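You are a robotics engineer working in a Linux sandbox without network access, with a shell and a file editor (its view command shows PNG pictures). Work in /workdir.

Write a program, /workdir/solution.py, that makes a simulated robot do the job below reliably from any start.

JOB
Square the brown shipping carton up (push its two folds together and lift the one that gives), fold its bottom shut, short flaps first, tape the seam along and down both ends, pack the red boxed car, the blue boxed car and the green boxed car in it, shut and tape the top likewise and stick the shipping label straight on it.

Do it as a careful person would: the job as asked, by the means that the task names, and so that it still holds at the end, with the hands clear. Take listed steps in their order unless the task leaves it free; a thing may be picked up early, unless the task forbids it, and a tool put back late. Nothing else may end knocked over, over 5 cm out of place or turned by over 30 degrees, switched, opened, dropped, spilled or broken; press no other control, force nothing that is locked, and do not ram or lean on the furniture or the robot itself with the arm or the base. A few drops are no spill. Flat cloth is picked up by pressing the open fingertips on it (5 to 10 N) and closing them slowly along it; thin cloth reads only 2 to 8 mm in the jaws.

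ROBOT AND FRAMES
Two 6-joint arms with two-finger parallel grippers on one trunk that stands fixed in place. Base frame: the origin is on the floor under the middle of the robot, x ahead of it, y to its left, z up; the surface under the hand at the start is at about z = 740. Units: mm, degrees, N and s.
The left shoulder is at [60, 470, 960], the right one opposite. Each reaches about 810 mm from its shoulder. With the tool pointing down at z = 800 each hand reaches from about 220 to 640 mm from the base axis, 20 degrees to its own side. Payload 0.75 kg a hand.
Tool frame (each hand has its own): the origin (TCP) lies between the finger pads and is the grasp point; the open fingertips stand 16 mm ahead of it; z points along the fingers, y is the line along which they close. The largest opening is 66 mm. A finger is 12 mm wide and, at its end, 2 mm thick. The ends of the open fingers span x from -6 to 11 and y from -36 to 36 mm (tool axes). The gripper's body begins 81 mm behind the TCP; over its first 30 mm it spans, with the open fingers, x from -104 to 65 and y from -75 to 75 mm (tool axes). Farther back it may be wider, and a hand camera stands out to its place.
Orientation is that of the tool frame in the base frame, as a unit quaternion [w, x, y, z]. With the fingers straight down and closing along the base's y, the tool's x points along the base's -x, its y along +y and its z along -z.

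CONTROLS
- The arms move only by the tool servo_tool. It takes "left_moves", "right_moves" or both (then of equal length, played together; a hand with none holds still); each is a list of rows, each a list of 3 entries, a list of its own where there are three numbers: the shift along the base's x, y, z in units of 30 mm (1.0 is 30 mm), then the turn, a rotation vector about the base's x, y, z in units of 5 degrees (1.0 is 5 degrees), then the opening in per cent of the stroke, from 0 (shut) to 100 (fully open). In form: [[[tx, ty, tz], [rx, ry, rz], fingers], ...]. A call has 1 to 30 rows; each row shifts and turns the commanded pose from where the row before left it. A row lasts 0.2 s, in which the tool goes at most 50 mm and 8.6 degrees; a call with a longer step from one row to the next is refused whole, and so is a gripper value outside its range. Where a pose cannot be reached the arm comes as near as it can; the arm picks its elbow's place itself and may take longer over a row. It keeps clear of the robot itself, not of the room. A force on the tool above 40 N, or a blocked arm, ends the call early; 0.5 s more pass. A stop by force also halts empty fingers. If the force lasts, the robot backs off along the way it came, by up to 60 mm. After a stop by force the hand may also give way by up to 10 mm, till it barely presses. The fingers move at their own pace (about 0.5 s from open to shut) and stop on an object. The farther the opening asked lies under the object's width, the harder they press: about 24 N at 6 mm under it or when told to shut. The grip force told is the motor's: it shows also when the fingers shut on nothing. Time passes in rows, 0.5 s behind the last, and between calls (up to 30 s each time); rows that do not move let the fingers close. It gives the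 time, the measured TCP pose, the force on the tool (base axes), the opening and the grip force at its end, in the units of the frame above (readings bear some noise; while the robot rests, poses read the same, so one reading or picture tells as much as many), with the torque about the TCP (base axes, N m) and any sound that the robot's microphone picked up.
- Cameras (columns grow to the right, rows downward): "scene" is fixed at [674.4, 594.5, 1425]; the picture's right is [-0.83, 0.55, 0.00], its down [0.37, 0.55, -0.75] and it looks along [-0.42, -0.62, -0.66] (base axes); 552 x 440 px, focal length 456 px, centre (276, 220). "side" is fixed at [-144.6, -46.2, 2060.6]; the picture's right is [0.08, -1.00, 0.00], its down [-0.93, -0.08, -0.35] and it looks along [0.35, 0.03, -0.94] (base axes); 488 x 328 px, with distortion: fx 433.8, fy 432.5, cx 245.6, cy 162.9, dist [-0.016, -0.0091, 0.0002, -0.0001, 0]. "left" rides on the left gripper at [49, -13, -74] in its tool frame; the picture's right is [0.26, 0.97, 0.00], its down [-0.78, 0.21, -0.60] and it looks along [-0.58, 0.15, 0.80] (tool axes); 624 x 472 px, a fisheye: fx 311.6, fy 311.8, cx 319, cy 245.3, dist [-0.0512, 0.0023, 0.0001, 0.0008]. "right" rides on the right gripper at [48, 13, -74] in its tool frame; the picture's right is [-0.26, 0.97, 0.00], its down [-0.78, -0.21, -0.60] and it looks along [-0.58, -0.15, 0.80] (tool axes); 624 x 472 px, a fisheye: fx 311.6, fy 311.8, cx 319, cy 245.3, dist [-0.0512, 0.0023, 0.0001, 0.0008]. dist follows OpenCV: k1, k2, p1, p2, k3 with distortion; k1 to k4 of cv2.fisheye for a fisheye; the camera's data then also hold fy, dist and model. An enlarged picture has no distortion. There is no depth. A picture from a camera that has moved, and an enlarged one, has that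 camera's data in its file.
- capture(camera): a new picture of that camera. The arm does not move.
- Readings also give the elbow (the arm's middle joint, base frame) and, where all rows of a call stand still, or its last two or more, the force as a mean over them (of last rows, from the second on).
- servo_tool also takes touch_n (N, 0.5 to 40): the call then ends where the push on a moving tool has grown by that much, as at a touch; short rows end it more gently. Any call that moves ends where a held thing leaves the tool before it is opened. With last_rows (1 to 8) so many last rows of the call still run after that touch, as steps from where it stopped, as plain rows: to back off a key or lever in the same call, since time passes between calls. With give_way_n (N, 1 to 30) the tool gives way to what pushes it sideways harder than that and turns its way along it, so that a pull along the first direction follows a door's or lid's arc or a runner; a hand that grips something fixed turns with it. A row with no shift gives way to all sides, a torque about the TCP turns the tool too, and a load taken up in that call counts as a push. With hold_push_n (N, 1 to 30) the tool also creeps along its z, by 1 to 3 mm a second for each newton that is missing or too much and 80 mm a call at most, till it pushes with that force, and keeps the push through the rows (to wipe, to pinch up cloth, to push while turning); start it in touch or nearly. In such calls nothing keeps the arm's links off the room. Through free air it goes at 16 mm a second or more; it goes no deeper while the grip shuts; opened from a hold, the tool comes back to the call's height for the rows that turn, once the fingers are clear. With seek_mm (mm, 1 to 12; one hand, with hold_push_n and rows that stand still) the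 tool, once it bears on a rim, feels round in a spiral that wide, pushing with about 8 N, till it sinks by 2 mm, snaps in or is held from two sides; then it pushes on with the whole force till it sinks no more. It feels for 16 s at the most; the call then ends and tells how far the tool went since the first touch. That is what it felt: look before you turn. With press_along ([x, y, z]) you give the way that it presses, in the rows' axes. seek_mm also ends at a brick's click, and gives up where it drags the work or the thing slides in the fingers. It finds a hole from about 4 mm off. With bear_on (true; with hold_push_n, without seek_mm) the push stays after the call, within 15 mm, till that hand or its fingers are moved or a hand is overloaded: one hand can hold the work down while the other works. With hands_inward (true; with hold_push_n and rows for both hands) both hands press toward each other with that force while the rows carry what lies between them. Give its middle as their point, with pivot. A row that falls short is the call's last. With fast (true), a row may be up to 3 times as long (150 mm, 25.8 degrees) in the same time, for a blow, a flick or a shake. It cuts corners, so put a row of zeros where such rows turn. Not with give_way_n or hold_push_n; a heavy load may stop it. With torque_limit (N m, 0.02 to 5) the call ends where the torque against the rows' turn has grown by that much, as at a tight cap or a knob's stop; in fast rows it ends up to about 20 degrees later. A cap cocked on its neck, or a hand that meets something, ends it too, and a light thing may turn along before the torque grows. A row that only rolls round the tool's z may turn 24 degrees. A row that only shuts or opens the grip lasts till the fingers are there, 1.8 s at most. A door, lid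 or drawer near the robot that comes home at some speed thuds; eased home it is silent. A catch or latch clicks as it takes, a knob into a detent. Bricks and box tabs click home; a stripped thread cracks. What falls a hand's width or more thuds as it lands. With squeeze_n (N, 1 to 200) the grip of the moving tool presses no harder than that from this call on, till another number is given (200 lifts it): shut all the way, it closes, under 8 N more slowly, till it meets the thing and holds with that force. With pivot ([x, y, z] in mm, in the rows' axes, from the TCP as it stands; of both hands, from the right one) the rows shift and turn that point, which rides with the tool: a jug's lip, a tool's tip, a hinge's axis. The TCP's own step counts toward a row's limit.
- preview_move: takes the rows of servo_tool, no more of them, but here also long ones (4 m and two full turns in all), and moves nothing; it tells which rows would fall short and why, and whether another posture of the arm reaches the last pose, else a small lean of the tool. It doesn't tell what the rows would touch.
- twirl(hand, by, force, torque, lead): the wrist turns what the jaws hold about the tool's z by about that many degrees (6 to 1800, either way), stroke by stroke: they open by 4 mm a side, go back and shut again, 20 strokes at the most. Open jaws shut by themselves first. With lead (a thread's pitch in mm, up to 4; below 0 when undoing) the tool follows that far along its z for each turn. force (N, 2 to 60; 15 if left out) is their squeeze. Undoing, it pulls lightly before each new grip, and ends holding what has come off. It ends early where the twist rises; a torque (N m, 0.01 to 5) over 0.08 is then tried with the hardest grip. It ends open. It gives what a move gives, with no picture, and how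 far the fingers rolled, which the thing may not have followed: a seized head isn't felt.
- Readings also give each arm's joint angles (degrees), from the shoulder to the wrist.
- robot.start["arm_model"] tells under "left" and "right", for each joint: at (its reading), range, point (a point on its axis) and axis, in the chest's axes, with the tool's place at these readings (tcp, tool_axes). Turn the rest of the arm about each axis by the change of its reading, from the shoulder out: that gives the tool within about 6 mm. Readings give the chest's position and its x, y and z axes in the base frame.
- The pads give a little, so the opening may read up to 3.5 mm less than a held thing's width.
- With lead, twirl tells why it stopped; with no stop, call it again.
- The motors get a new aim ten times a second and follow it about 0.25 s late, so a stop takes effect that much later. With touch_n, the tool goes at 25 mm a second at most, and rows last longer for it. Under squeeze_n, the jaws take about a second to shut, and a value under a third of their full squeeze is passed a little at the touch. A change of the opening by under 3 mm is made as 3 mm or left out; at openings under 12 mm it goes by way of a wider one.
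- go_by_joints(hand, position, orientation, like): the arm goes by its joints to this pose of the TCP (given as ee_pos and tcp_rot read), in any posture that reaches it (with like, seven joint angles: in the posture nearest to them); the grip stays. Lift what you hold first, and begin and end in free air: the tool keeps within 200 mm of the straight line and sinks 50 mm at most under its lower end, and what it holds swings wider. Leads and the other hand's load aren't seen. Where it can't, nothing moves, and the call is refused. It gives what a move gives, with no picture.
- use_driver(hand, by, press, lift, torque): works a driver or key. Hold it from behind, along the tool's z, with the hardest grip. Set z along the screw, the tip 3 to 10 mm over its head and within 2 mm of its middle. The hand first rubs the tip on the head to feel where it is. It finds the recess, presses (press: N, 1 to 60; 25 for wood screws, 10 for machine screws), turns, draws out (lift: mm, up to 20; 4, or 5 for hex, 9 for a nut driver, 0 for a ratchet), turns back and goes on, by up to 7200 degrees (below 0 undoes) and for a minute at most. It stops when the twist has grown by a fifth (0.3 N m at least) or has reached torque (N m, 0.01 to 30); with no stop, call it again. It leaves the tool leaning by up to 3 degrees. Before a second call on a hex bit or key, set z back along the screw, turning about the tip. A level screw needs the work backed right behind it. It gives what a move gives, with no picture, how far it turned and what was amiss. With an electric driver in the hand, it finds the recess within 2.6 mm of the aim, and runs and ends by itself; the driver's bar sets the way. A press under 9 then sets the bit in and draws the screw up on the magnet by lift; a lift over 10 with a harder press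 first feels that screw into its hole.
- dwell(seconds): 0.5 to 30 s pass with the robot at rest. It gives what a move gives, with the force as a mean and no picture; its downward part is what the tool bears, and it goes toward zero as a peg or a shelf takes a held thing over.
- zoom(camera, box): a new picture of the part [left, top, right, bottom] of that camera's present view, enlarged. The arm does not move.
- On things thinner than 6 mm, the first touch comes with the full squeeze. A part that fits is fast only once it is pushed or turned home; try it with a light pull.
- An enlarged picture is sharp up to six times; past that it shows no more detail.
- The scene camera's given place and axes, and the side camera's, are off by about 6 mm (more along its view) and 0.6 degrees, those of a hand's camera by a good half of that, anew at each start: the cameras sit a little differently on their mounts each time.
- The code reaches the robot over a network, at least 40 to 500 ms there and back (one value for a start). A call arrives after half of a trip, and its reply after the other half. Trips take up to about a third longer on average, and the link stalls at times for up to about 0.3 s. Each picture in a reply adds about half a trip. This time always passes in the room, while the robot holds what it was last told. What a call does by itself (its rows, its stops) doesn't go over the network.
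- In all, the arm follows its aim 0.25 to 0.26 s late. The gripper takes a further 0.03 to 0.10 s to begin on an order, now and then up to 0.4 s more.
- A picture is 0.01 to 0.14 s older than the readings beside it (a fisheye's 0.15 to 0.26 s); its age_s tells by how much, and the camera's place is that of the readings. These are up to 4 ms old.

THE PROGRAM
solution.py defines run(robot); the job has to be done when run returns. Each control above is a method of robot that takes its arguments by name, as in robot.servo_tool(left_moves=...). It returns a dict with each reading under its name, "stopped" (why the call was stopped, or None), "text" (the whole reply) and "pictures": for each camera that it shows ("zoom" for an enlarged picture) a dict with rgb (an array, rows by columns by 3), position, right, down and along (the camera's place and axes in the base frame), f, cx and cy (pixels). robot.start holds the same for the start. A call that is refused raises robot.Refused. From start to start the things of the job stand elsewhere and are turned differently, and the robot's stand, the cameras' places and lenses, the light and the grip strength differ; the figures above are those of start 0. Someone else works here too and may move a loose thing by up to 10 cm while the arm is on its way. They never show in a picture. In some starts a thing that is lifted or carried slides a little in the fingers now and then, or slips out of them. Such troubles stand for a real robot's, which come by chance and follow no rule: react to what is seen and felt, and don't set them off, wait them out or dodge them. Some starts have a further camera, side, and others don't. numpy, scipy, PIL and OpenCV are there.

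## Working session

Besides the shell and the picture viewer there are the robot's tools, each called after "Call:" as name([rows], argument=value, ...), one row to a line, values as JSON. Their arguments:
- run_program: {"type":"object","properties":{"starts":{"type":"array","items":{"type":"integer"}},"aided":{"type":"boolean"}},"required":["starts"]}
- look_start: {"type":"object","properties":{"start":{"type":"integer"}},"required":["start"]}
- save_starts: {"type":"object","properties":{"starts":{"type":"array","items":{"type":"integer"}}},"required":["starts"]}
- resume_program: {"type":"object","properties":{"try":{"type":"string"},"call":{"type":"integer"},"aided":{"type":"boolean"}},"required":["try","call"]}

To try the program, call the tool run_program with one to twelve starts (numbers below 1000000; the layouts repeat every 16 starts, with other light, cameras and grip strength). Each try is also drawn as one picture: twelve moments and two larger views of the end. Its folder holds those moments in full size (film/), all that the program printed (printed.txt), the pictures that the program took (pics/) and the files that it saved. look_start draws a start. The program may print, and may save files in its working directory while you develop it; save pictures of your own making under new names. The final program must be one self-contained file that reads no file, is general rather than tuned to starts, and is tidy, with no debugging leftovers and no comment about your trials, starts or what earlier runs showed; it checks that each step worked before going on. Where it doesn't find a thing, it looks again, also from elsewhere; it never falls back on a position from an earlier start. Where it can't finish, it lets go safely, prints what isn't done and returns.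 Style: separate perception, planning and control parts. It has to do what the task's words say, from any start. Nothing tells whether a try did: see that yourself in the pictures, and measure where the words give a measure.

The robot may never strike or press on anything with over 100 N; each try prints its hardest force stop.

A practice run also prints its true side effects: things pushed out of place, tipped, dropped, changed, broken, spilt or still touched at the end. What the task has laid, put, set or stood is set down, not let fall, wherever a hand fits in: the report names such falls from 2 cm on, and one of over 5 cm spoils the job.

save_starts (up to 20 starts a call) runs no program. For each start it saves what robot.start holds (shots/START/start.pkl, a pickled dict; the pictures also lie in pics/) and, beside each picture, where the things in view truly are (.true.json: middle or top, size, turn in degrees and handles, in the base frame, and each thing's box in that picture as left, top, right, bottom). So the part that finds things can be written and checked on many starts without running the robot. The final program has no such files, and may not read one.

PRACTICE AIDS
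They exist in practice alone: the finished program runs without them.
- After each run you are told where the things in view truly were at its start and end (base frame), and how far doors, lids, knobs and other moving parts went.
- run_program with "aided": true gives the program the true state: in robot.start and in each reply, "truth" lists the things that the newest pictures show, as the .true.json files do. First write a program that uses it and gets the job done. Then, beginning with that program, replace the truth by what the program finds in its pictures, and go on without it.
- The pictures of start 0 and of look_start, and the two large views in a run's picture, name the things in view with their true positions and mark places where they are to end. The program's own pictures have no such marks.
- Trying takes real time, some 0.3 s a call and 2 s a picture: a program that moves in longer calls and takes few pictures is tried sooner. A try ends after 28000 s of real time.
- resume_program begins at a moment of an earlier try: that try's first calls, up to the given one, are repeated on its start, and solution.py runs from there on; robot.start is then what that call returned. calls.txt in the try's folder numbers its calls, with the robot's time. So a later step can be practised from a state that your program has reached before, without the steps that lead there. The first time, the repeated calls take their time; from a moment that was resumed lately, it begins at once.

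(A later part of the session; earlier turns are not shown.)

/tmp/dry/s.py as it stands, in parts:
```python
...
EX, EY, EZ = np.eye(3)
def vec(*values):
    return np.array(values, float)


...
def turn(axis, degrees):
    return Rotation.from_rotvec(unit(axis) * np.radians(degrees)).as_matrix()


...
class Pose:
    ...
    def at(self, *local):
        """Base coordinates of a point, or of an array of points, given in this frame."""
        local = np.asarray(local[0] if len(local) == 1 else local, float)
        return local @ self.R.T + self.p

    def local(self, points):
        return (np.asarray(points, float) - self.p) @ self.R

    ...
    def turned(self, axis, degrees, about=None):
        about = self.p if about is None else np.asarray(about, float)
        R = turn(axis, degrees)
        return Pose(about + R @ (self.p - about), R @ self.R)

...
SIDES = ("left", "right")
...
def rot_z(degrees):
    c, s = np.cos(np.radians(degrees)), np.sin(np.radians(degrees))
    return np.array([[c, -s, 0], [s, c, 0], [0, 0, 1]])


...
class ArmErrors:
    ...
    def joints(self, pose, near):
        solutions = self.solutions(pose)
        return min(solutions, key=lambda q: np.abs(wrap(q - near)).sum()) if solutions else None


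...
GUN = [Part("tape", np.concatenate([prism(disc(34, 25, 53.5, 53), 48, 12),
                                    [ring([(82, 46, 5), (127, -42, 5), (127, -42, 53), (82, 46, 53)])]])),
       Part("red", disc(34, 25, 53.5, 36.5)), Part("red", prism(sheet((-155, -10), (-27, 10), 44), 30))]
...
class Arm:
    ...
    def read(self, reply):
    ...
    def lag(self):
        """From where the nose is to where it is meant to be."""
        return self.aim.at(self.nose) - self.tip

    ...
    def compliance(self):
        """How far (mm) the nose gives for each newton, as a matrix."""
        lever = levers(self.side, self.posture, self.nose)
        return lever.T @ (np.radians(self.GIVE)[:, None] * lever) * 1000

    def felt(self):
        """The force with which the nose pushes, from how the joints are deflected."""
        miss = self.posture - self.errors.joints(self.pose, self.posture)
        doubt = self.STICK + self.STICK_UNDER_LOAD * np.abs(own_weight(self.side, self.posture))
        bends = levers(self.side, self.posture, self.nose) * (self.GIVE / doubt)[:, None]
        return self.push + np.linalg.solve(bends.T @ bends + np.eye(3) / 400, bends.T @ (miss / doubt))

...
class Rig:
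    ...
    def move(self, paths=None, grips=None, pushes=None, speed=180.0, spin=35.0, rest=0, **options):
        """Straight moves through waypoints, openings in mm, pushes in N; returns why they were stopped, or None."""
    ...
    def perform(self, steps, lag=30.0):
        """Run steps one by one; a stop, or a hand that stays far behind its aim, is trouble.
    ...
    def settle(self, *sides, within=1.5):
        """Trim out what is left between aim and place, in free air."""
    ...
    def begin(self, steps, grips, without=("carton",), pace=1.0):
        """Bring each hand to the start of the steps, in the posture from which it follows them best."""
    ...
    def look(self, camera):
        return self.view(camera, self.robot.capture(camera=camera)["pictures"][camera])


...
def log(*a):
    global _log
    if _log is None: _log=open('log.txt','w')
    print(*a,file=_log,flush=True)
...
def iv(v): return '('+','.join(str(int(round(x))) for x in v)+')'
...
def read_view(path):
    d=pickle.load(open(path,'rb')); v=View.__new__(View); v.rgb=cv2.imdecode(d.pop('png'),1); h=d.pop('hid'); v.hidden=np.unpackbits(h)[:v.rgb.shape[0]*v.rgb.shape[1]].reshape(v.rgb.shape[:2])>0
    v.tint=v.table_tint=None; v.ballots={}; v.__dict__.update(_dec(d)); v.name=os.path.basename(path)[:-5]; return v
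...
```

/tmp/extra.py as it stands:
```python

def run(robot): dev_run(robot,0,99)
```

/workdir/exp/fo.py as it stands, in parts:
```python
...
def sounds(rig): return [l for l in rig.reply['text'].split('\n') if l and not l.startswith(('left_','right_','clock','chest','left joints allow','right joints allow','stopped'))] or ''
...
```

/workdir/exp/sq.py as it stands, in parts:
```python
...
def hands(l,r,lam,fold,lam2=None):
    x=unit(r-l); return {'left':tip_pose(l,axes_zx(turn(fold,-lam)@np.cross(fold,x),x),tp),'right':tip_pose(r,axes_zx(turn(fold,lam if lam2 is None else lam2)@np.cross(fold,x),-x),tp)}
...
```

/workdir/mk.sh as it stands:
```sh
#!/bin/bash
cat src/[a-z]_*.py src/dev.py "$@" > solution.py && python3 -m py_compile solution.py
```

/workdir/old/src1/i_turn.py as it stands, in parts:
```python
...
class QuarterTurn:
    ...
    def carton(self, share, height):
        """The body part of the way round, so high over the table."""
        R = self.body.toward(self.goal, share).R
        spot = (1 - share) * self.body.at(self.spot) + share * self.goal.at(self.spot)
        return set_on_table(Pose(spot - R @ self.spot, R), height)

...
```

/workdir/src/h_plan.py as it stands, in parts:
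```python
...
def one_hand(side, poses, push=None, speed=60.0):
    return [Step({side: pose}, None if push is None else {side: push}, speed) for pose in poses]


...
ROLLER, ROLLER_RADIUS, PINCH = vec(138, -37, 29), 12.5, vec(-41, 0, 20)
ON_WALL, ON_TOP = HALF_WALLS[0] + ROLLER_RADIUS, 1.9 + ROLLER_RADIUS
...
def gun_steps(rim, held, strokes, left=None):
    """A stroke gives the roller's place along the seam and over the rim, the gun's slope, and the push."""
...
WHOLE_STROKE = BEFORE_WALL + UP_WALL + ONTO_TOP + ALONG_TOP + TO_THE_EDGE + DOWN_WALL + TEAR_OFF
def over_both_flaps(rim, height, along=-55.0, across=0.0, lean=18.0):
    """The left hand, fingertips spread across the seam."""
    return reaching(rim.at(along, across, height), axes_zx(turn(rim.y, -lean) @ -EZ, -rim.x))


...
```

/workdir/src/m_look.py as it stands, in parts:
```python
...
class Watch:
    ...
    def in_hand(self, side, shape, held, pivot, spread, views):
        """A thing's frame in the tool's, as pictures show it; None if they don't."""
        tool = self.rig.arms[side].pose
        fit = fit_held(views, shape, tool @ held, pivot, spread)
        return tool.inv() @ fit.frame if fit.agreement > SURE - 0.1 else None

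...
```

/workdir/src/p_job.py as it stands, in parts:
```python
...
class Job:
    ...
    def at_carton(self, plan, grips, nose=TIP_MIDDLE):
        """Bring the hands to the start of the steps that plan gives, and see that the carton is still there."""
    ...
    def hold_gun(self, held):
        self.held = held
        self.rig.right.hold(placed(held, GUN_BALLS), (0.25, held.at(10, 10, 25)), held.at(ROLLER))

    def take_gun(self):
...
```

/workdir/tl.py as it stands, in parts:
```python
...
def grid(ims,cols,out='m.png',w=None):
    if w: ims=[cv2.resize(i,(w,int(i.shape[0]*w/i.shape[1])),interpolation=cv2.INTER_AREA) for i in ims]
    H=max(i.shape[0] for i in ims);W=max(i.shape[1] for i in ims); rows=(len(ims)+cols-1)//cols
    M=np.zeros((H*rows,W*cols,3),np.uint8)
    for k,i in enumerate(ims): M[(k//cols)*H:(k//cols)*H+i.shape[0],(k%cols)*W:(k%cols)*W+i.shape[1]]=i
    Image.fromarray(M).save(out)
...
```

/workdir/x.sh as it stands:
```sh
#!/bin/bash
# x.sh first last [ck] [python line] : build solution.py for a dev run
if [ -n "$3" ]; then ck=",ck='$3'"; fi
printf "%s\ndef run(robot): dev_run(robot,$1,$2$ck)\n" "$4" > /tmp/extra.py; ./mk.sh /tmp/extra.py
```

View /workdir/m.png

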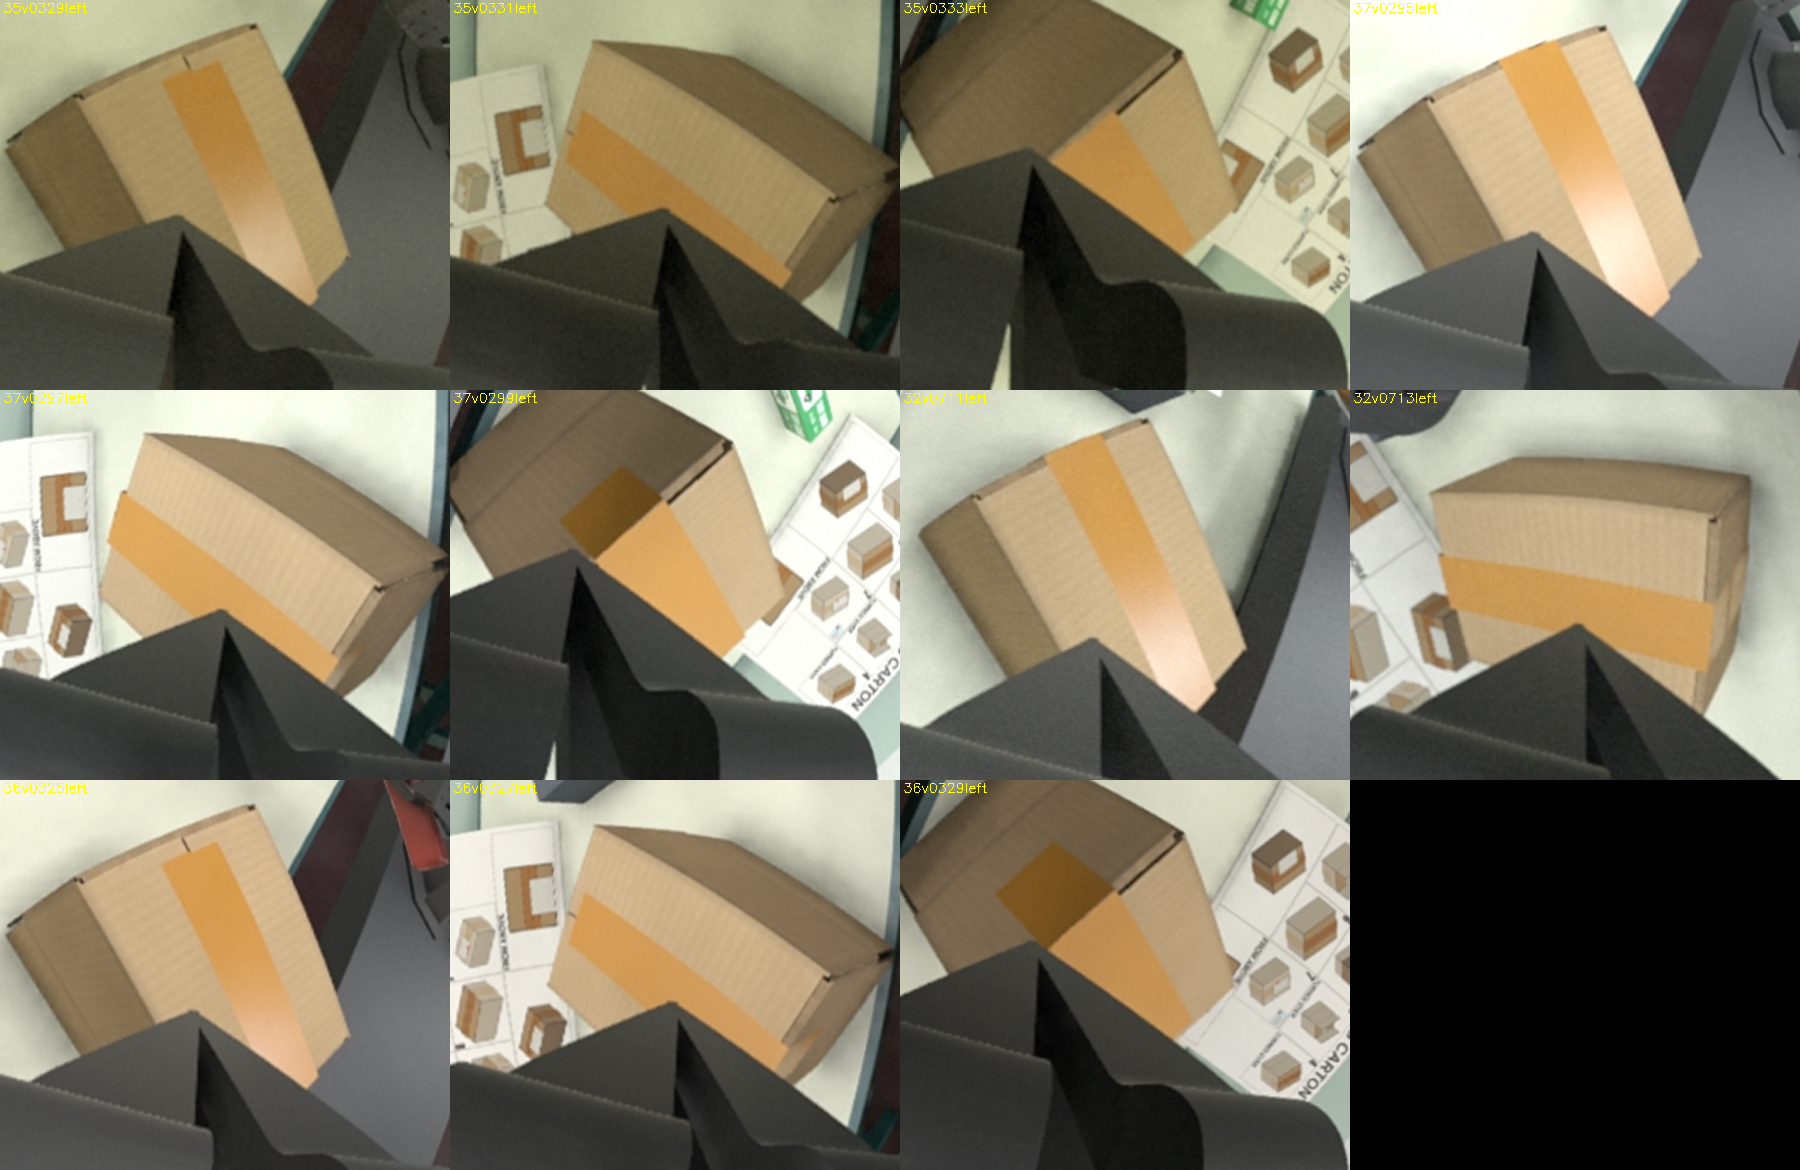

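```bash
cd /workdir && cat > tp.py <<'E'
"""tp.py prefix : one line per taping stroke"""
import sys,glob,re
for f in sorted(sum([glob.glob(f'runs/{p}*/log.txt') for p in sys.argv[1:]],[])):
    L=open(f).read().split('\n'); out=None; snd={}
    for l in L:
        m=re.match(r"    ! (\d+) servo_tool (.*)",l)
        if m: snd[int(m[1])]='r'*m[2].count('rip')+'S'*m[2].count('snap')+'!'*('stopped' in m[2])
        if 'fit in_hand tape' in l:
            out=[f[9:-8][-2:]+' '+re.search(r'd \[(.*?)\]',l)[1].split()[2]+' '+''.join(re.findall(r'tilt\d+',l))]; k=0
        elif out and l.startswith('   do roll'):
            n=int(re.search(r'#(\d+)',l)[1]); g=re.findall(r'\((-?\d+),(-?\d+),(-?\d+)\)',l); k+=1
            if k>1: out.append(' '.join('%d/%d/%s%s'%(round(.91*int(x)-.42*int(y)),round(.42*int(x)+.91*int(y)),z,snd.get(n-len(g)+1+i,'')) for i,(x,y,z) in enumerate(g)))
        elif out and (l.startswith('  carton') or 'TROUBLE' in l): print(' | '.join(out),'T' if 'TROUBLE' in l else ''); out=None
E
python3 tp.py 107
```

```text
32 -3.7 tilt86 | -1/0/3 | 8/-2/1r 9/-3/0r 9/-3/0r | 9/-5/-1 | 2/-4/-2 8/-4/-2 14/-6/0 12/-4/2 9/-3/1r 3/-1/0r 2/-2/0 | -2/1/1rrr | -2/1/2rrr 12/5/10r 12/5/14 12/5/13 9/3/11 | -12/1/6r -12/-1/3 | 4/-1/5 2/1/6 3/-1/5 1/0/3S 
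32 -3.5 tilt87 | -1/-2/-2 | 8/-3/2r 8/-4/1r 8/-4/0r | 7/-6/-2 | 3/-5/-4 9/-6/-2 13/-6/0 12/-5/1 8/-5/2r 3/-1/1r 3/-1/1r | -1/0/1rrr | -1/4/2rr 14/5/14r 12/5/12 10/4/10 10/-1/4 | -13/1/6r -13/-1/2 | 3/0/5 2/0/5 2/0/5 0/-1/5S 
32 -0.1 tilt91 | -3/-1/-2 | 11/-2/0r 10/-3/0r 11/-4/0r | 10/-5/-2 | 0/-3/-1 8/-6/-2 12/-7/-1 12/-4/2 8/-5/1r 1/-2/0r 1/-2/0 | 4/-1/2rrrr | -2/4/4rrr 13/4/10r 10/4/11 10/3/10 9/1/7 | -9/1/6r -10/-1/2 | 3/-3/4 1/0/5 2/-4/2 0/0/3S 
32 0. tilt90 | -3/-1/-2 | 11/-3/0r 11/-6/-2 11/-4/-1r | 9/-5/-2 | 1/-3/-2 10/-4/-2 11/-6/-2 12/-4/1 8/-4/0r 2/-1/0r 2/-1/0 | 4/1/2rrrr | 1/5/4rrr 13/6/12r 9/4/11 9/3/9 8/2/6 | -10/2/6r -9/-1/1r | 2/0/3 1/0/4 0/-1/4 1/-2/4S 
33 -4.9 tilt85 | 0/-1/1 | 15/-4/1 16/-7/-2 17/-5/0 | 9/-6/-2 T
33 -0. tilt90 | -2/0/3 | 15/-4/1r 16/-7/-4 17/-6/-1 | 10/-5/-1 | 1/-2/0 6/-4/-1 13/-5/0 13/-5/1 10/-3/0rS 4/-3/0rr 4/-1/-1 | 6/2/3rrr | 4/4/6rr 14/5/11r 13/4/11 12/3/11 7/2/10 | -12/2/7 -13/0/2 | 1/0/6 1/0/5 0/0/5 1/-3/7S 
33 -0.1 tilt90 | -3/1/4 | 16/-5/1r 16/-7/-4 16/-7/-3 | 9/-5/-2 | 1/-4/0 7/-3/-2 10/-5/0 11/-5/2 10/-4/-1rS 0/-1/-1r 1/0/-1 | 8/2/7rrr | 6/5/10rrrr 13/4/12r 12/5/13 10/4/11 8/2/10 | -12/2/7r -13/0/3 | 1/2/6 0/1/6 1/-2/5 0/1/1S 
33 -4.7 tilt85 | 0/-2/-1 | 13/-4/1r 14/-8/-2 14/-4/1 | 8/-4/0 | 0/-2/0 6/-5/-1 12/-4/0 14/-4/3 11/-5/0rS 2/-2/0rr 3/-2/0 | 4/3/5rrrr | 3/6/7rrr 13/7/14r 11/4/12 10/3/9 9/3/8 | -9/6/7 -12/2/5 | 1/2/5 1/2/5 0/1/4 0/1/4S 
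33 0.5 tilt91 | -3/-1/-3 | 14/-2/1r 16/-8/-3 15/-7/-2 | 8/-4/-1 | 1/-4/-2 8/-5/-1 11/-5/-1 10/-3/1 9/-3/1rS 4/-1/1r 2/0/1 | 6/3/7rrrr | 5/6/10rr 14/6/16r 12/5/12 11/3/11 9/3/8 | -12/4/8 -13/1/4 | 1/2/7 2/0/6 2/0/4 1/0/6S 
33 -0.5 tilt91 | -4/1/-2 | 15/-2/3 16/-6/0 16/-7/2 | 10/-4/0 T
34 -3.3 tilt87 | 0/-1/-1 | 8/-2/-1r 10/-3/-2r 11/-2/-1r | 9/-3/-3 | 5/-2/-6 13/-4/-4r 14/-4/-3 14/-4/0 11/0/1r 4/-1/0r 4/-1/0 | 5/2/1rrrr | 3/4/3rrr 14/5/9r 13/6/11 11/3/8 10/3/8 | -8/2/6r -9/-1/0 | 5/1/4 2/0/4 3/0/4 3/0/1S 
34 -4.1 tilt86 | 1/0/-3 | 7/0/0r 8/-2/-1r 8/-2/-1r | 8/-4/-4 | 5/-3/-6 11/-4/-3 12/-4/-3 10/-2/-1 6/1/2r 1/0/2r 2/1/2 | 0/4/1rrrr | 1/5/3rrrr 13/6/8 11/7/10 11/5/10 10/3/5 | -12/2/5 -13/1/1 | 1/2/3 3/0/4 2/0/1 1/3/3S 
34 -0.5 tilt91 | -4/1/-2 | 9/1/1r 8/-2/1rS 10/-2/0r | 9/-3/-3 | 0/-2/-2 8/-3/-3 11/-4/-2 11/-2/0 8/-2/-3r 0/1/-3r 0/1/-3 | -1/4/0rrr | 0/4/2rr 13/6/9r 11/7/11 11/5/8 8/5/7 | -9/3/4r -9/0/0 | 4/-1/2 4/1/2 2/2/2 2/2/2S 
35 -3.4 tilt86 | -1/0/-1 | 12/0/2 14/-4/-3 14/-4/0 | 8/-3/-1 T
35 0. tilt89 | -2/-2/-5 | 14/-4/1r 14/-6/-2 14/-4/-2 | 7/-8/-6 | 0/-4/-2 6/-5/-2 11/-7/-1 10/-4/1 7/-5/-1rS -1/-2/-2r -1/-2/-2 | -2/1/3rrr | 1/2/5rrr 5/1/5r 11/3/13 9/3/11 6/2/8 | -13/0/5 -13/-3/1 | 0/1/7 1/0/8 0/-2/6 0/-1/6 
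35 0.6 tilt89 | -1/0/2 | 14/-4/0 16/-5/0 16/-5/-1 | 8/-6/-3 T
36 -16.9 tilt75 | -2/-1/-4 | 7/-4/-1r 8/-8/-4 8/-5/0 | 8/-6/-2 | 2/-4/-2 11/-6/-3 13/-6/-2 13/-4/0 7/-6/2rS 0/-1/2r 0/-1/2 | -3/1/0rrrr | -4/2/2rr 13/5/15r 12/3/12 11/3/13 8/2/8 | -8/2/6r -9/-1/5 | 3/-1/7r 3/-1/8 1/-2/5 1/0/6S 
36 -16.1 tilt75 | -1/0/-3 | 5/-1/3r 7/-6/-2r 7/-2/0r | 8/-5/-5 | 3/-3/-5 12/-4/-2 12/-4/-1 11/-5/1 6/-4/4r 1/-2/4r 1/0/4 | 0/0/1rrrr | -3/6/2rrrr 11/7/13 11/6/14 9/4/10 12/1/5 | -13/4/6 -13/1/4 | 5/1/6 3/1/8 2/1/4 1/3/5S 
36 11.9 tilt102 | -1/-4/0 | 7/0/4rrS 7/-6/1rS 7/-4/2r | 8/-5/-1 | 2/-4/-1 9/-6/-2 13/-7/-1 13/-4/2 9/-3/1r 2/-1/1r 2/-1/1 | 3/1/0rrrr | 0/4/3rrr 12/5/11 12/5/14 10/5/11 10/3/8 | -10/3/7 -10/1/1r | 3/1/6 4/-1/6 3/-2/2 3/-1/4S 
37 -10.6 tilt79 | -1/0/-3 | 4/-2/-1r 5/-2/-2r 7/-2/0r | 9/-6/-7 | 5/-6/-7 9/-5/-3 11/-6/-1 13/-4/1 9/-3/1r 5/0/1rr 5/0/1 | 0/1/-1rrr | -4/4/0rrr 15/6/15r 12/5/15 9/4/10 9/4/9 | -11/3/6r -12/1/3 | 2/3/7 3/1/5 3/0/4 1/0/3S 
37 -13.4 tilt77 | 1/0/-2 | 4/-1/2r 4/-5/-2r 5/-4/-2r | 6/-3/-3 | 3/-4/-5 10/-4/-3 12/-4/-2 11/-3/0 8/-3/1r 2/0/1r 3/1/1 | -2/1/-1rrrr | -5/4/1rrr 13/6/14r 10/6/12 10/6/12 6/5/7 | -10/4/8r -10/2/4r | 1/4/6 0/1/6 1/2/5 0/2/5S 
```

```bash
cd /workdir && grep -h "STAGE 5" runs/107_start3[35]/log.txt; python3 - <<'E'
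from tl import *
v=read_view(sorted(glob.glob('runs/107_start33/v02[3-6]*right.view'))[0]); print(v.name); t=v.extra['truth'].get('red tape gun'); print(t)
c,h=vec(*t['centre']),vec(*t['handles'][0]); print(rot_z(-t['yaw'])@(h-c))
fs=sorted(glob.glob('runs/107_start33/v02[56]*.view')); print(fs)
grid([read_view(f).rgb for f in fs[-3:]],3)
E
```

```text
STAGE 5 taping the bottom call 247 clock 572.6 cpu 69
STAGE 5 taping the bottom call 248 clock 536.5 cpu 78
v0246right
NoneTraceback (most recent call last):
  File "<stdin>", line 3, in <module>
TypeError: 'NoneType' object is not subscriptable
```

```bash
cd /workdir && python3 - <<'E'
from tl import *
fs=sorted(glob.glob('runs/107_start33/v02[4-6]*.view')); print([f[-14:] for f in fs])
for f in fs:
    t=read_view(f).extra['truth'].get('red tape gun')
    if t: c,h=vec(*t['centre']),vec(*t['handles'][0]); print(f[-14:],t,rot_z(-t['yaw'])@(h-c))
grid([read_view(f).rgb for f in fs[-3:]],3)
E
```

```text
['v0244left.view', '0246right.view', '0251right.view', 'v0262left.view', 'v0265left.view', '0266right.view']
0251right.view {'name': 'red tape gun', 'centre': [402.0, -348.0, 769.0], 'size': [307.0, 125.0, 58.0], 'yaw': -70.0, 'tilt': 0, 'foot_top_z': [740.0, 798.0], 'handles': [[355.0, -266.0, 769.0]]} [-93.1 -16.1   0. ]
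v0262left.view {'name': 'red tape gun', 'centre': [407.0, -348.0, 858.0], 'size': [307.0, 125.0, 58.0], 'yaw': -69.0, 'tilt': 15, 'foot_top_z': [789.0, 926.0], 'handles': [[359.0, -269.0, 882.0]]} [-91.  -16.5  24. ]
v0265left.view {'name': 'red tape gun', 'centre': [539.0, -128.0, 1039.0], 'size': [307.0, 125.0, 58.0], 'yaw': -171.0, 'tilt': 85, 'foot_top_z': [877.0, 1201.0], 'handles': [[538.0, -118.0, 1134.0]]} [ -0.6 -10.   95. ]
0266right.view {'name': 'red tape gun', 'centre': [539.0, -128.0, 1039.0], 'size': [307.0, 125.0, 58.0], 'yaw': -171.0, 'tilt': 85, 'foot_top_z': [877.0, 1201.0], 'handles': [[538.0, -118.0, 1134.0]]} [ -0.6 -10.   95. ]
```

View /workdir/m.png

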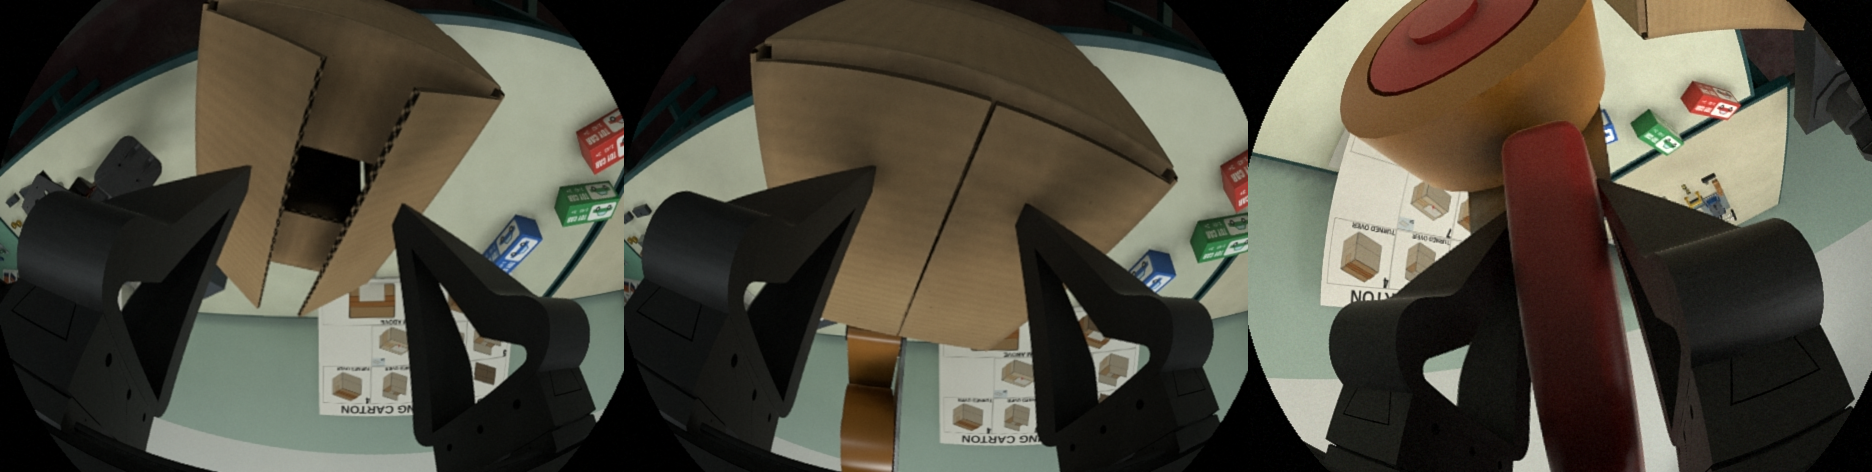

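```bash
cd /workdir && cat > /tmp/ex.py <<'E'
def gunlog(job,rim,tag):
    rig=job.rig; rig.robot.capture(camera='right'); t=rig.robot.fresh.get('red tape gun'); s=''
    if t:
        c,h=(job.gauge.at(vec(*p)) for p in (t['centre'],t['handles'][0])); d=rim.R.T@(c-h); sl=np.degrees(np.arctan2(-d[2],d[0]))+9.8
        R=turn(rim.y,sl); ro=rim.local(h)+rim.R.T@(R@rim.x*(138+93.5)+R@EZ*-37); s='slope%.1f side%.1f roller%s'%(sl,np.degrees(np.arcsin(d[1]/94.5)),iv(ro))
    log('  G',tag,s,'tip',iv(rim.local(rig.right.tip)),'open%.1f'%rig.right.opening,'felt',iv(rim.R.T@rig.right.felt()),'L',iv(rim.R.T@rig.left.lag()),rig.sounds.replace('heard: ',' ')); rig.sounds=''
def EXP(job,runs):
    rig,watch=job.rig,job.watch
    job.take_gun()
    job.at_carton(lambda carton: one_hand("left", [over_both_flaps(carton.rim, h) for h in (65, 3)]), {"left": 54})
    rim = watch.carton.rim
    rig.perform(one_hand("left", [over_both_flaps(rim, 3)], -19 * EZ, 30))
    rig.begin(gun_steps(rim, job.held, WHOLE_STROKE), {"right": 0}, pace=0.7)
    held = watch.in_hand("right", GUN, job.held, PINCH, (3, 0, 4, 0, 6, 2), [rig.look(side) for side in SIDES])
    job.hold_gun(held or job.held); log('compl',(rim.R.T@rig.right.compliance()@rim.R).round(1).tolist())
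    for s in runs:
        rig.move(gun_steps(rim,job.held,[s])[0].hands,pushes={'right':s[4]*EZ-s[3]*rim.x,'left':-22*EZ+2*rim.x*(s[3]>0)},speed=25,spin=22,rest=1); gunlog(job,rim,s)
RUNS=[(140,-10,97,0,0),(132,-60,99,0,0)]+[(ON_WALL,-60,99,f,0) for f in (0,1,2,3,5,7,9,11)]+[(ON_WALL,z,99,11,2) for z in (-45,-30,-15)]+[(ON_WALL,-15,99,f,0) for f in (7,3,0)]+[(135,-15,99,0,0)]
Job.tape_bottom=lambda job: EXP(job,RUNS)
E
./x.sh 5 5 107 "$(cat /tmp/ex.py)"
```

```text
(no output)
```

Call:
resume_program(try="107_start33", call=247, aided=true)

```text
start 33: the program ran to its end; ended at 658 s after 55 calls; force stops 0; side effects: ship carton back bottom is still touched; ship carton front bottom is still touched; ship gun is still touched; picture: runs/108_start33/film.png
truly, at the start (base frame, mm): brown shipping carton middle [495.0, 66.0, 742.0], turned -103.0 degrees; red boxed car middle [405.0, 366.0, 761.0], turned -53.0 degrees; brown shipping carton inside top [449.0, 76.0, 816.0], turned -103.0 degrees; blue boxed car middle [659.0, 246.0, 761.0], turned -18.0 degrees; green boxed car middle [543.0, 374.0, 761.0], turned -80.0 degrees; shipping label middle [643.0, -376.0, 815.0], turned -59.0 degrees; brown shipping carton back bottom flap middle [375.0, -56.0, 751.0], turned to 0.0 degrees (shut 90.0, open 0.0); brown shipping carton back wall middle [463.0, -76.0, 751.0], turned to 178.0 degrees (shut 90.0, open 0.0); brown shipping carton front bottom flap middle [407.0, 86.0, 742.0], turned to 0.0 degrees (shut 90.0, open 0.0); brown shipping carton left bottom flap middle [417.0, 112.0, 748.0], turned to 0.0 degrees (shut 90.0, open 0.0); brown shipping carton back top flap middle [551.0, -95.0, 751.0], turned to 0.0 degrees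 (shut 90.0, open 0.0); brown shipping carton left wall middle [501.0, 93.0, 748.0], turned to 2.0 degrees (shut 90.0, open 0.0); brown shipping carton front top flap middle [583.0, 46.0, 742.0], turned to 0.0 degrees (shut 90.0, open 0.0); brown shipping carton left top flap middle [585.0, 74.0, 748.0], turned to 0.0 degrees (shut 90.0, open 0.0); red tape gun middle [402.0, -348.0, 769.0], turned -70.0 degrees
truly, at the end (base frame, mm): brown shipping carton middle [319.0, -101.0, 866.0], turned -25.0 degrees; red boxed car middle [405.0, 366.0, 761.0], turned -53.0 degrees; brown shipping carton inside top [350.0, -33.0, 913.0], turned -25.0 degrees; blue boxed car middle [659.0, 246.0, 761.0], turned -18.0 degrees; green boxed car middle [543.0, 374.0, 761.0], turned -80.0 degrees; shipping label middle [643.0, -376.0, 815.0], turned -59.0 degrees; brown shipping carton left bottom flap middle [292.0, -6.0, 916.0], turned to 90.0 degrees (shut 90.0, open 0.0); brown shipping carton front bottom flap middle [335.0, -67.0, 919.0], turned to 90.2 degrees (shut 90.0, open 0.0); brown shipping carton back bottom flap middle [368.0, 0.0, 919.0], turned to 90.3 degrees (shut 90.0, open 0.0); red tape gun middle [543.0, -123.0, 1031.0], turned 155.0 degrees; brown shipping carton left wall middle [259.0, 10.0, 866.0], turned to 89.3 degrees (shut 90.0, open 0.0); brown shipping carton back wall middle [383.0, 33.0, 866.0], turned to 90.7 degrees (shut 90.0, open 0.0); brown shipping carton right bottom flap middle [410.0, -61.0, 916.0], turned to 90.0 degrees (shut 90.0, open 0.0); brown shipping carton left top flap middle [259.0, 10.0, 780.0], turned to 0.0 degrees (shut 90.0, open 0.0); brown shipping carton right wall middle [443.0, -77.0, 866.0], turned to 89.3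 degrees (shut 90.0, open 0.0); brown shipping carton front top flap middle [320.0, -99.0, 776.0], turned to 2.2 degrees (shut 90.0, open 0.0)
truly, parts that move: brown shipping carton back bottom flap turns from 90 (shut) to 0 (open) degrees: 0 at the start, -0.9 to 90.3 on the way, 90.3 at the end; brown shipping carton back wall turns from 90 (shut) to 0 (open) degrees: 178 at the start, 45 to 178 on the way, 90.7 at the end; brown shipping carton front bottom flap turns from 90 (shut) to 0 (open) degrees: 0 at the start, 0 to 90.3 on the way, 90.2 at the end; brown shipping carton left bottom flap turns from 90 (shut) to 0 (open) degrees: 0 at the start, -11.1 to 134.6 on the way, 90 at the end; brown shipping carton back top flap turns from 90 (shut) to 0 (open) degrees: 0 at the start, -0.2 to 1.7 on the way, 0.3 at the end; brown shipping carton left wall turns from 90 (shut) to 0 (open) degrees: 2 at the start, 2 to 135 on the way, 89.3 at the end; brown shipping carton front top flap turns from 90 (shut) to 0 (open) degrees: 0 at the start, -0.7 to 2.3 on the way, 2.2 at the end; brown shipping carton left top flap turns from 90 (shut) to 0 (open) degrees: 0 at the start, 0 to 0.7 on the way, 0 at the end
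```

```bash
cd /workdir && grep -v "^    !" $(ls -d runs/* | tail -1)/log.txt | cut -c1-200 | tail -24
```

```text
   grip right 0 21.8
   do lift 2166 #257 (-1,0,2)
  fit carton_stayed card 0261l (350,-34,920)-26 d [ 3.7  0.3 -0.6] a0.80 
   do EXP 2933 #262 (2,1,-1)
  fit in_hand tape 0266l,0267r (531,-95,1039)-174 d [ 2.8  1.5 -4.2  0.4] a0.67 err(43,24,-20) 3 tilt86
compl [[5.7, -2.0, -0.3], [-2.0, 2.3, 0.8], [-0.3, 0.8, 1.7]]
  G (140, -10, 97, 0, 0) slope97.1 side-0.1 roller(146,-2,-15) tip (141,-3,-16) open21.8 felt (-1,0,-2) L (1,2,-1) 
  G (132, -60, 99, 0, 0) slope98.7 side0.5 roller(138,-2,-61) tip (134,-1,-62) open21.8 felt (-1,-1,0) L (1,2,-1) 
  G (np.float64(116.25), -60, 99, 0, 0) slope99.0 side-0.3 roller(121,0,-66) tip (117,-2,-67) open21.8 felt (0,0,0) L (1,2,-1) 
  G (np.float64(116.25), -60, 99, 1, 0) slope99.3 side0.3 roller(117,1,-64) tip (114,0,-66) open21.8 felt (-2,-2,2) L (1,2,-1) 
  G (np.float64(116.25), -60, 99, 2, 0) slope99.0 side-0.3 roller(117,0,-67) tip (114,-2,-68) open21.8 felt (-3,-4,5) L (1,2,-1) 
  G (np.float64(116.25), -60, 99, 3, 0) slope98.5 side-0.0 roller(119,0,-68) tip (113,-2,-68) open21.8 felt (-5,-5,4) L (2,2,-1) 
  G (np.float64(116.25), -60, 99, 5, 0) slope98.5 side-0.0 roller(116,0,-67) tip (109,-2,-67) open22.0 felt (-6,-4,2) L (2,2,-1) 
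  G (np.float64(116.25), -60, 99, 7, 0) slope96.6 side0.2 roller(116,2,-68) tip (103,0,-66) open22.5 felt (-7,-4,2) L (1,2,-1) 
  G (np.float64(116.25), -60, 99, 9, 0) slope94.7 side0.4 roller(116,4,-69) tip (96,1,-64) open23.2 felt (-8,-4,2) L (2,2,-1) 
  G (np.float64(116.25), -60, 99, 11, 0) slope94.1 side0.6 roller(117,4,-69) tip (94,3,-63) open23.4 felt (-11,-6,1) L (2,2,-1) 
  G (np.float64(116.25), -45, 99, 11, 2) slope93.0 side1.2 roller(119,6,-52) tip (94,5,-45) open23.5 felt (-11,-8,9) L (2,2,-1) 
  G (np.float64(116.25), -30, 99, 11, 2) slope93.3 side1.7 roller(117,6,-33) tip (93,6,-27) open23.5 felt (-10,-7,8) L (2,2,-1)  rip
  G (np.float64(116.25), -15, 99, 11, 2) slope93.5 side0.9 roller(116,9,-19) tip (93,7,-13) open23.5 felt (-9,-6,6) L (1,2,-1) 
  G (np.float64(116.25), -15, 99, 7, 0) slope94.1 side0.6 roller(116,8,-20) tip (94,7,-14) open23.4 felt (-3,-1,2) L (1,2,-1) 
  G (np.float64(116.25), -15, 99, 3, 0) slope97.4 side0.5 roller(117,4,-18) tip (107,4,-15) open22.1 felt (-2,-1,0) L (1,2,-1) 
  G (np.float64(116.25), -15, 99, 0, 0) slope97.1 side-0.1 roller(127,0,-20) tip (120,0,-17) open21.8 felt (-1,0,0) L (1,2,-1) 
  G (135, -15, 99, 0, 0) slope98.5 side-0.0 roller(140,0,-17) tip (136,0,-16) open21.8 felt (-1,-2,1) L (1,2,-1) 
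END call 302 clock 657.5 cpu 5
```

```bash
cd /workdir && python3 - <<'E'
s=open('/tmp/ex.py').read()
s=s[:s.index('    for s in runs:')]+'''    def to(s,twist=0,speed=25):
        h=gun_steps(rim,job.held,[s])[0].hands['right'].turned(EZ,twist,about=rim.at(s[0],0,s[1]))
        rig.move({'right':h},pushes={'right':s[4]*EZ-s[3]*rim.x,'left':-22*EZ+2*rim.x*(s[3]>0)},speed=speed,spin=22,rest=1)
        o='%d%s'%(rim.local(rig.right.tip)[0]-ON_WALL,'r'*rig.sounds.count('rip')+'S'*rig.sounds.count('snap')); rig.sounds=''; return o
    for twist,slope,f in runs:
        to((140,-10,97,0,0),0,80); to((132,-60,slope,0,0),twist,60); rig.settle('right')
        o=[to((ON_WALL,z,slope,f,2*(z>-60)),twist) for z in (-60,-38,-15)]
        rig.robot.capture(camera='right'); t=rig.robot.fresh.get('red tape gun')
        o+=[to((135,-15,97,0,0),0,60),to((135,85,85,0,0),0,80)]
        log('  G',twist,slope,f,*o,t and (t['yaw'],t['tilt']))
RUNS=[(0,99,7),(3,99,7),(-3,99,7),(6,99,7),(-6,99,7),(0,104,7),(0,94,7),(0,99,4),(0,99,11),(0,99,7)]
Job.tape_bottom=lambda job: EXP(job,RUNS)
'''
open('/tmp/ex2.py','w').write(s)
E
./x.sh 5 5 107 "$(cat /tmp/ex2.py)"
```

```text
(no output)
```

Call:
resume_program(try="107_start33", call=247, aided=true)

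```text
start 33: the program ran to its end; ended at 828 s after 128 calls; force stops 0; side effects: ship carton back bottom is still touched; ship carton front bottom is still touched; ship gun is still touched; picture: runs/109_start33/film.png
truly, at the start (base frame, mm): brown shipping carton middle [495.0, 66.0, 742.0], turned -103.0 degrees; red boxed car middle [405.0, 366.0, 761.0], turned -53.0 degrees; brown shipping carton inside top [449.0, 76.0, 816.0], turned -103.0 degrees; blue boxed car middle [659.0, 246.0, 761.0], turned -18.0 degrees; green boxed car middle [543.0, 374.0, 761.0], turned -80.0 degrees; shipping label middle [643.0, -376.0, 815.0], turned -59.0 degrees; brown shipping carton back bottom flap middle [375.0, -56.0, 751.0], turned to 0.0 degrees (shut 90.0, open 0.0); brown shipping carton back wall middle [463.0, -76.0, 751.0], turned to 178.0 degrees (shut 90.0, open 0.0); brown shipping carton front bottom flap middle [407.0, 86.0, 742.0], turned to 0.0 degrees (shut 90.0, open 0.0); brown shipping carton left bottom flap middle [417.0, 112.0, 748.0], turned to 0.0 degrees (shut 90.0, open 0.0); brown shipping carton back top flap middle [551.0, -95.0, 751.0], turned to 0.0 degrees (shut 90.0, open 0.0); brown shipping carton left wall middle [501.0, 93.0, 748.0], turned to 2.0 degrees (shut 90.0, open 0.0); brown shipping carton front top flap middle [583.0, 46.0, 742.0], turned to 0.0 degrees (shut 90.0, open 0.0); brown shipping carton left top flap middle [585.0, 74.0, 748.0], turned to 0.0 degrees (shut 90.0, open 0.0); red tape gun middle [402.0, -348.0, 769.0], turned -70.0 degrees
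truly, at the end (base frame, mm): brown shipping carton middle [319.0, -101.0, 866.0], turned -25.0 degrees; red boxed car middle [405.0, 366.0, 761.0], turned -53.0 degrees; brown shipping carton inside top [350.0, -33.0, 913.0], turned -25.0 degrees; blue boxed car middle [659.0, 246.0, 761.0], turned -18.0 degrees; green boxed car middle [543.0, 374.0, 761.0], turned -80.0 degrees; shipping label middle [643.0, -376.0, 815.0], turned -59.0 degrees; brown shipping carton left bottom flap middle [292.0, -7.0, 916.0], turned to 90.1 degrees (shut 90.0, open 0.0); brown shipping carton front bottom flap middle [335.0, -67.0, 919.0], turned to 90.3 degrees (shut 90.0, open 0.0); brown shipping carton back bottom flap middle [368.0, 0.0, 919.0], turned to 90.3 degrees (shut 90.0, open 0.0); brown shipping carton left wall middle [259.0, 9.0, 866.0], turned to 89.2 degrees (shut 90.0, open 0.0); red tape gun middle [516.0, -105.0, 1127.0], turned 10.0 degrees; brown shipping carton back wall middle [383.0, 33.0, 866.0], turned to 90.8 degrees (shut 90.0, open 0.0); brown shipping carton right bottom flap middle [410.0, -61.0, 916.0], turned to 90.0 degrees (shut 90.0, open 0.0); brown shipping carton left top flap middle [259.0, 9.0, 780.0], turned to 0.0 degrees (shut 90.0, open 0.0); brown shipping carton right wall middle [444.0, -76.0, 866.0], turned to 89.2 degrees (shut 90.0, open 0.0); brown shipping carton front top flap middle [320.0, -100.0, 776.0], turned to 1.6 degrees (shut 90.0, open 0.0)
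truly, parts that move: brown shipping carton back bottom flap turns from 90 (shut) to 0 (open) degrees: 0 at the start, 0 to 90.4 on the way, 90.3 at the end; brown shipping carton back wall turns from 90 (shut) to 0 (open) degrees: 178 at the start, 90.3 to 178 on the way, 90.8 at the end; brown shipping carton front bottom flap turns from 90 (shut) to 0 (open) degrees: 0 at the start, 0 to 90.3 on the way, 90.3 at the end; brown shipping carton left bottom flap turns from 90 (shut) to 0 (open) degrees: 0 at the start, 0 to 90.1 on the way, 90.1 at the end; brown shipping carton back top flap turns from 90 (shut) to 0 (open) degrees: 0 at the start, 0 to 0.3 on the way, 0.3 at the end; brown shipping carton left wall turns from 90 (shut) to 0 (open) degrees: 2 at the start, 2 to 89.7 on the way, 89.2 at the end; brown shipping carton front top flap turns from 90 (shut) to 0 (open) degrees: 0 at the start, 0 to 2.8 on the way, 1.6 at the end; brown shipping carton left top flap turns from 90 (shut) to 0 (open) degrees: 0 at the start, 0 to 0 on the way, 0 at the end
```

```bash
cd /workdir && grep -v "heard" $(ls -d runs/* | tail -1)/log.txt | cut -c1-200 | tail -14
```

```text
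   do EXP 2933 #263 (2,-1,-1)
  fit in_hand tape 0268l,0269r (534,-90,1037)170 d [ 5.  -1.2 -2.  -0. ] a0.66 err(41,15,-18) -1 tilt88
compl [[5.9, -2.0, -0.3], [-2.0, 2.3, 0.9], [-0.3, 0.9, 1.7]]
  G 0 99 7 -15 -15 -15 23 18 (149.0, 91)
  G 3 99 7 -12 -13 -13 22 17 (154.0, 91)
  G -3 99 7 -14 -15 -15 22 21 (142.0, 91)
  G 6 99 7 -14 -14 -15 21 17 (158.0, 90)
  G -6 99 7 -14 -15 -16 23 18 (139.0, 91)
  G 0 104 7 -16 -17 -17 20 18 (150.0, 91)
  G 0 94 7 -12 -12 -13 22 21 (111.0, 91)
  G 0 99 4 -5 -6 -6 21 18 (149.0, 91)
  G 0 99 11 -19 -20 -20r 25 17S (120.0, 93)
  G 0 99 7 -16 -17 -17 22 19 (112.0, 94)
END call 375 clock 827.8 cpu 6
```

```bash
cd /workdir && python3 - <<'E'
s=open('/tmp/ex2.py').read()
s=s.replace("for z in (-60,-38,-15)]","for z in (-60,-60,-50,-40,-30,-20,-10)]; o+=['L',iv(rim.R.T@rig.left.lag()),'F',iv(rim.R.T@rig.right.force),'op',rig.right.opening,iv(rig.right.posture-rig.right.errors.joints(rig.right.pose,rig.right.posture)*1 if 0 else 10*(rig.right.posture-rig.right.errors.joints(rig.right.pose,rig.right.posture)))]")
s=s.replace("2*rim.x*(s[3]>0)","s[3]/3*rim.x")
s=s[:s.index('RUNS=')]+'''RUNS=[(0,102,9),(0,102,11),(0,102,13),(0,102,15),(0,102,11),(0,102,9),(0,102,7)]
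Job.tape_bottom=lambda job: EXP(job,RUNS)
'''
open('/tmp/ex3.py','w').write(s)
E
./x.sh 5 5 107 "$(cat /tmp/ex3.py)"
```

```text
(no output)
```

Call:
resume_program(try="107_start33", call=247, aided=true)

```text
start 33: the program ran to its end; ended at 801 s after 121 calls; force stops 0; side effects: ship carton back bottom is still touched; ship carton front bottom is still touched; ship gun is still touched; picture: runs/110_start33/film.png
truly, at the start (base frame, mm): brown shipping carton middle [495.0, 66.0, 742.0], turned -103.0 degrees; red boxed car middle [405.0, 366.0, 761.0], turned -53.0 degrees; brown shipping carton inside top [449.0, 76.0, 816.0], turned -103.0 degrees; blue boxed car middle [659.0, 246.0, 761.0], turned -18.0 degrees; green boxed car middle [543.0, 374.0, 761.0], turned -80.0 degrees; shipping label middle [643.0, -376.0, 815.0], turned -59.0 degrees; brown shipping carton back bottom flap middle [375.0, -56.0, 751.0], turned to 0.0 degrees (shut 90.0, open 0.0); brown shipping carton back wall middle [463.0, -76.0, 751.0], turned to 178.0 degrees (shut 90.0, open 0.0); brown shipping carton front bottom flap middle [407.0, 86.0, 742.0], turned to 0.0 degrees (shut 90.0, open 0.0); brown shipping carton left bottom flap middle [417.0, 112.0, 748.0], turned to 0.0 degrees (shut 90.0, open 0.0); brown shipping carton back top flap middle [551.0, -95.0, 751.0], turned to 0.0 degrees (shut 90.0, open 0.0); brown shipping carton left wall middle [501.0, 93.0, 748.0], turned to 2.0 degrees (shut 90.0, open 0.0); brown shipping carton front top flap middle [583.0, 46.0, 742.0], turned to 0.0 degrees (shut 90.0, open 0.0); brown shipping carton left top flap middle [585.0, 74.0, 748.0], turned to 0.0 degrees (shut 90.0,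 open 0.0); red tape gun middle [402.0, -348.0, 769.0], turned -70.0 degrees
truly, at the end (base frame, mm): brown shipping carton middle [319.0, -100.0, 866.0], turned -25.0 degrees; red boxed car middle [405.0, 366.0, 761.0], turned -53.0 degrees; brown shipping carton inside top [351.0, -32.0, 914.0], turned -25.0 degrees; blue boxed car middle [659.0, 246.0, 761.0], turned -18.0 degrees; green boxed car middle [543.0, 374.0, 761.0], turned -80.0 degrees; shipping label middle [643.0, -376.0, 815.0], turned -59.0 degrees; brown shipping carton left bottom flap middle [293.0, -6.0, 916.0], turned to 90.1 degrees (shut 90.0, open 0.0); brown shipping carton front bottom flap middle [335.0, -66.0, 919.0], turned to 90.3 degrees (shut 90.0, open 0.0); brown shipping carton back bottom flap middle [369.0, 1.0, 919.0], turned to 90.3 degrees (shut 90.0, open 0.0); brown shipping carton left wall middle [259.0, 10.0, 866.0], turned to 88.9 degrees (shut 90.0, open 0.0); red tape gun middle [513.0, -116.0, 1129.0], turned -39.0 degrees; brown shipping carton back wall middle [384.0, 34.0, 866.0], turned to 91.0 degrees (shut 90.0, open 0.0); brown shipping carton right bottom flap middle [411.0, -60.0, 916.0], turned to 90.0 degrees (shut 90.0, open 0.0); brown shipping carton left top flap middle [259.0, 10.0, 780.0], turned to 0.0 degrees (shut 90.0, open 0.0); brown shipping carton right wall middle [444.0, -75.0, 866.0], turned to 88.9 degrees (shut 90.0, open 0.0); brown shipping carton front top flap middle [320.0, -99.0, 776.0], turned to 1.0 degrees (shut 90.0, open 0.0)
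truly, parts that move: brown shipping carton back bottom flap turns from 90 (shut) to 0 (open) degrees: 0 at the start, 0 to 90.3 on the way, 90.3 at the end; brown shipping carton back wall turns from 90 (shut) to 0 (open) degrees: 178 at the start, 90.3 to 178 on the way, 91 at the end; brown shipping carton front bottom flap turns from 90 (shut) to 0 (open) degrees: 0 at the start, 0 to 90.3 on the way, 90.3 at the end; brown shipping carton left bottom flap turns from 90 (shut) to 0 (open) degrees: 0 at the start, 0 to 90.1 on the way, 90.1 at the end; brown shipping carton back top flap turns from 90 (shut) to 0 (open) degrees: 0 at the start, 0 to 0.3 on the way, 0.3 at the end; brown shipping carton left wall turns from 90 (shut) to 0 (open) degrees: 2 at the start, 2 to 89.7 on the way, 88.9 at the end; brown shipping carton front top flap turns from 90 (shut) to 0 (open) degrees: 0 at the start, 0 to 2.4 on the way, 1 at the end; brown shipping carton left top flap turns from 90 (shut) to 0 (open) degrees: 0 at the start, 0 to 0 on the way, 0 at the end
```

```bash
cd /workdir && grep -v "heard" $(ls -d runs/* | tail -1)/log.txt | cut -c1-200 | tail -10
```

```text
  fit in_hand tape 0265l,0266r (532,-94,1035)-178 d [ 5.   0.8 -3.6  0. ] a0.65 err(43,21,-19) 3 tilt87
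compl [[5.8, -2.0, -0.3], [-2.0, 2.3, 0.9], [-0.3, 0.9, 1.7]]
  G 0 102 9 -21 -20 -21 -21 -21r -21 -21r L (1,3,-1) F (-5,-15,-11) op 23.1 (-14,-2,1,-16,-7,9) 20 17S (152.0, 91)
  G 0 102 11 -22 -22 -23 -23r -23 -23r -23 L (1,3,-1) F (-5,-14,-11) op 23.7 (-16,-7,12,-21,-15,15) 21 21S (156.0, 91)
  G 0 102 13 -33 -33 -34 -35 -35r -35r -35 L (1,2,-1) F (-4,-15,-11) op 25.3 (-23,-4,7,-28,-15,17) 24 19S (-168.0, 88)
  G 0 102 15 -45 -45 -47 -47 -47 -48 -48 L (1,3,-1) F (-4,-15,-11) op 26.7 (-32,-7,7,-36,-16,13) 21 18 (-123.0, 84)
  G 0 102 11 -27 -27 -30 -31 -31 -31 -31 L (1,2,-1) F (-5,-15,-11) op 23.9 (-22,-2,5,-25,-9,14) 21 17 (-156.0, 86)
  G 0 102 9 -22 -22 -23 -24 -24 -24 -24 L (1,3,-1) F (-6,-14,-11) op 23.1 (-17,-3,11,-19,-13,11) 21 19 (-176.0, 88)
  G 0 102 7 -18 -18 -19 -19 -19 -19 -19 L (1,2,-1) F (-7,-14,-10) op 22.5 (-14,0,8,-14,-9,5) 21 18 (171.0, 89)
END call 368 clock 801.1 cpu 5
```

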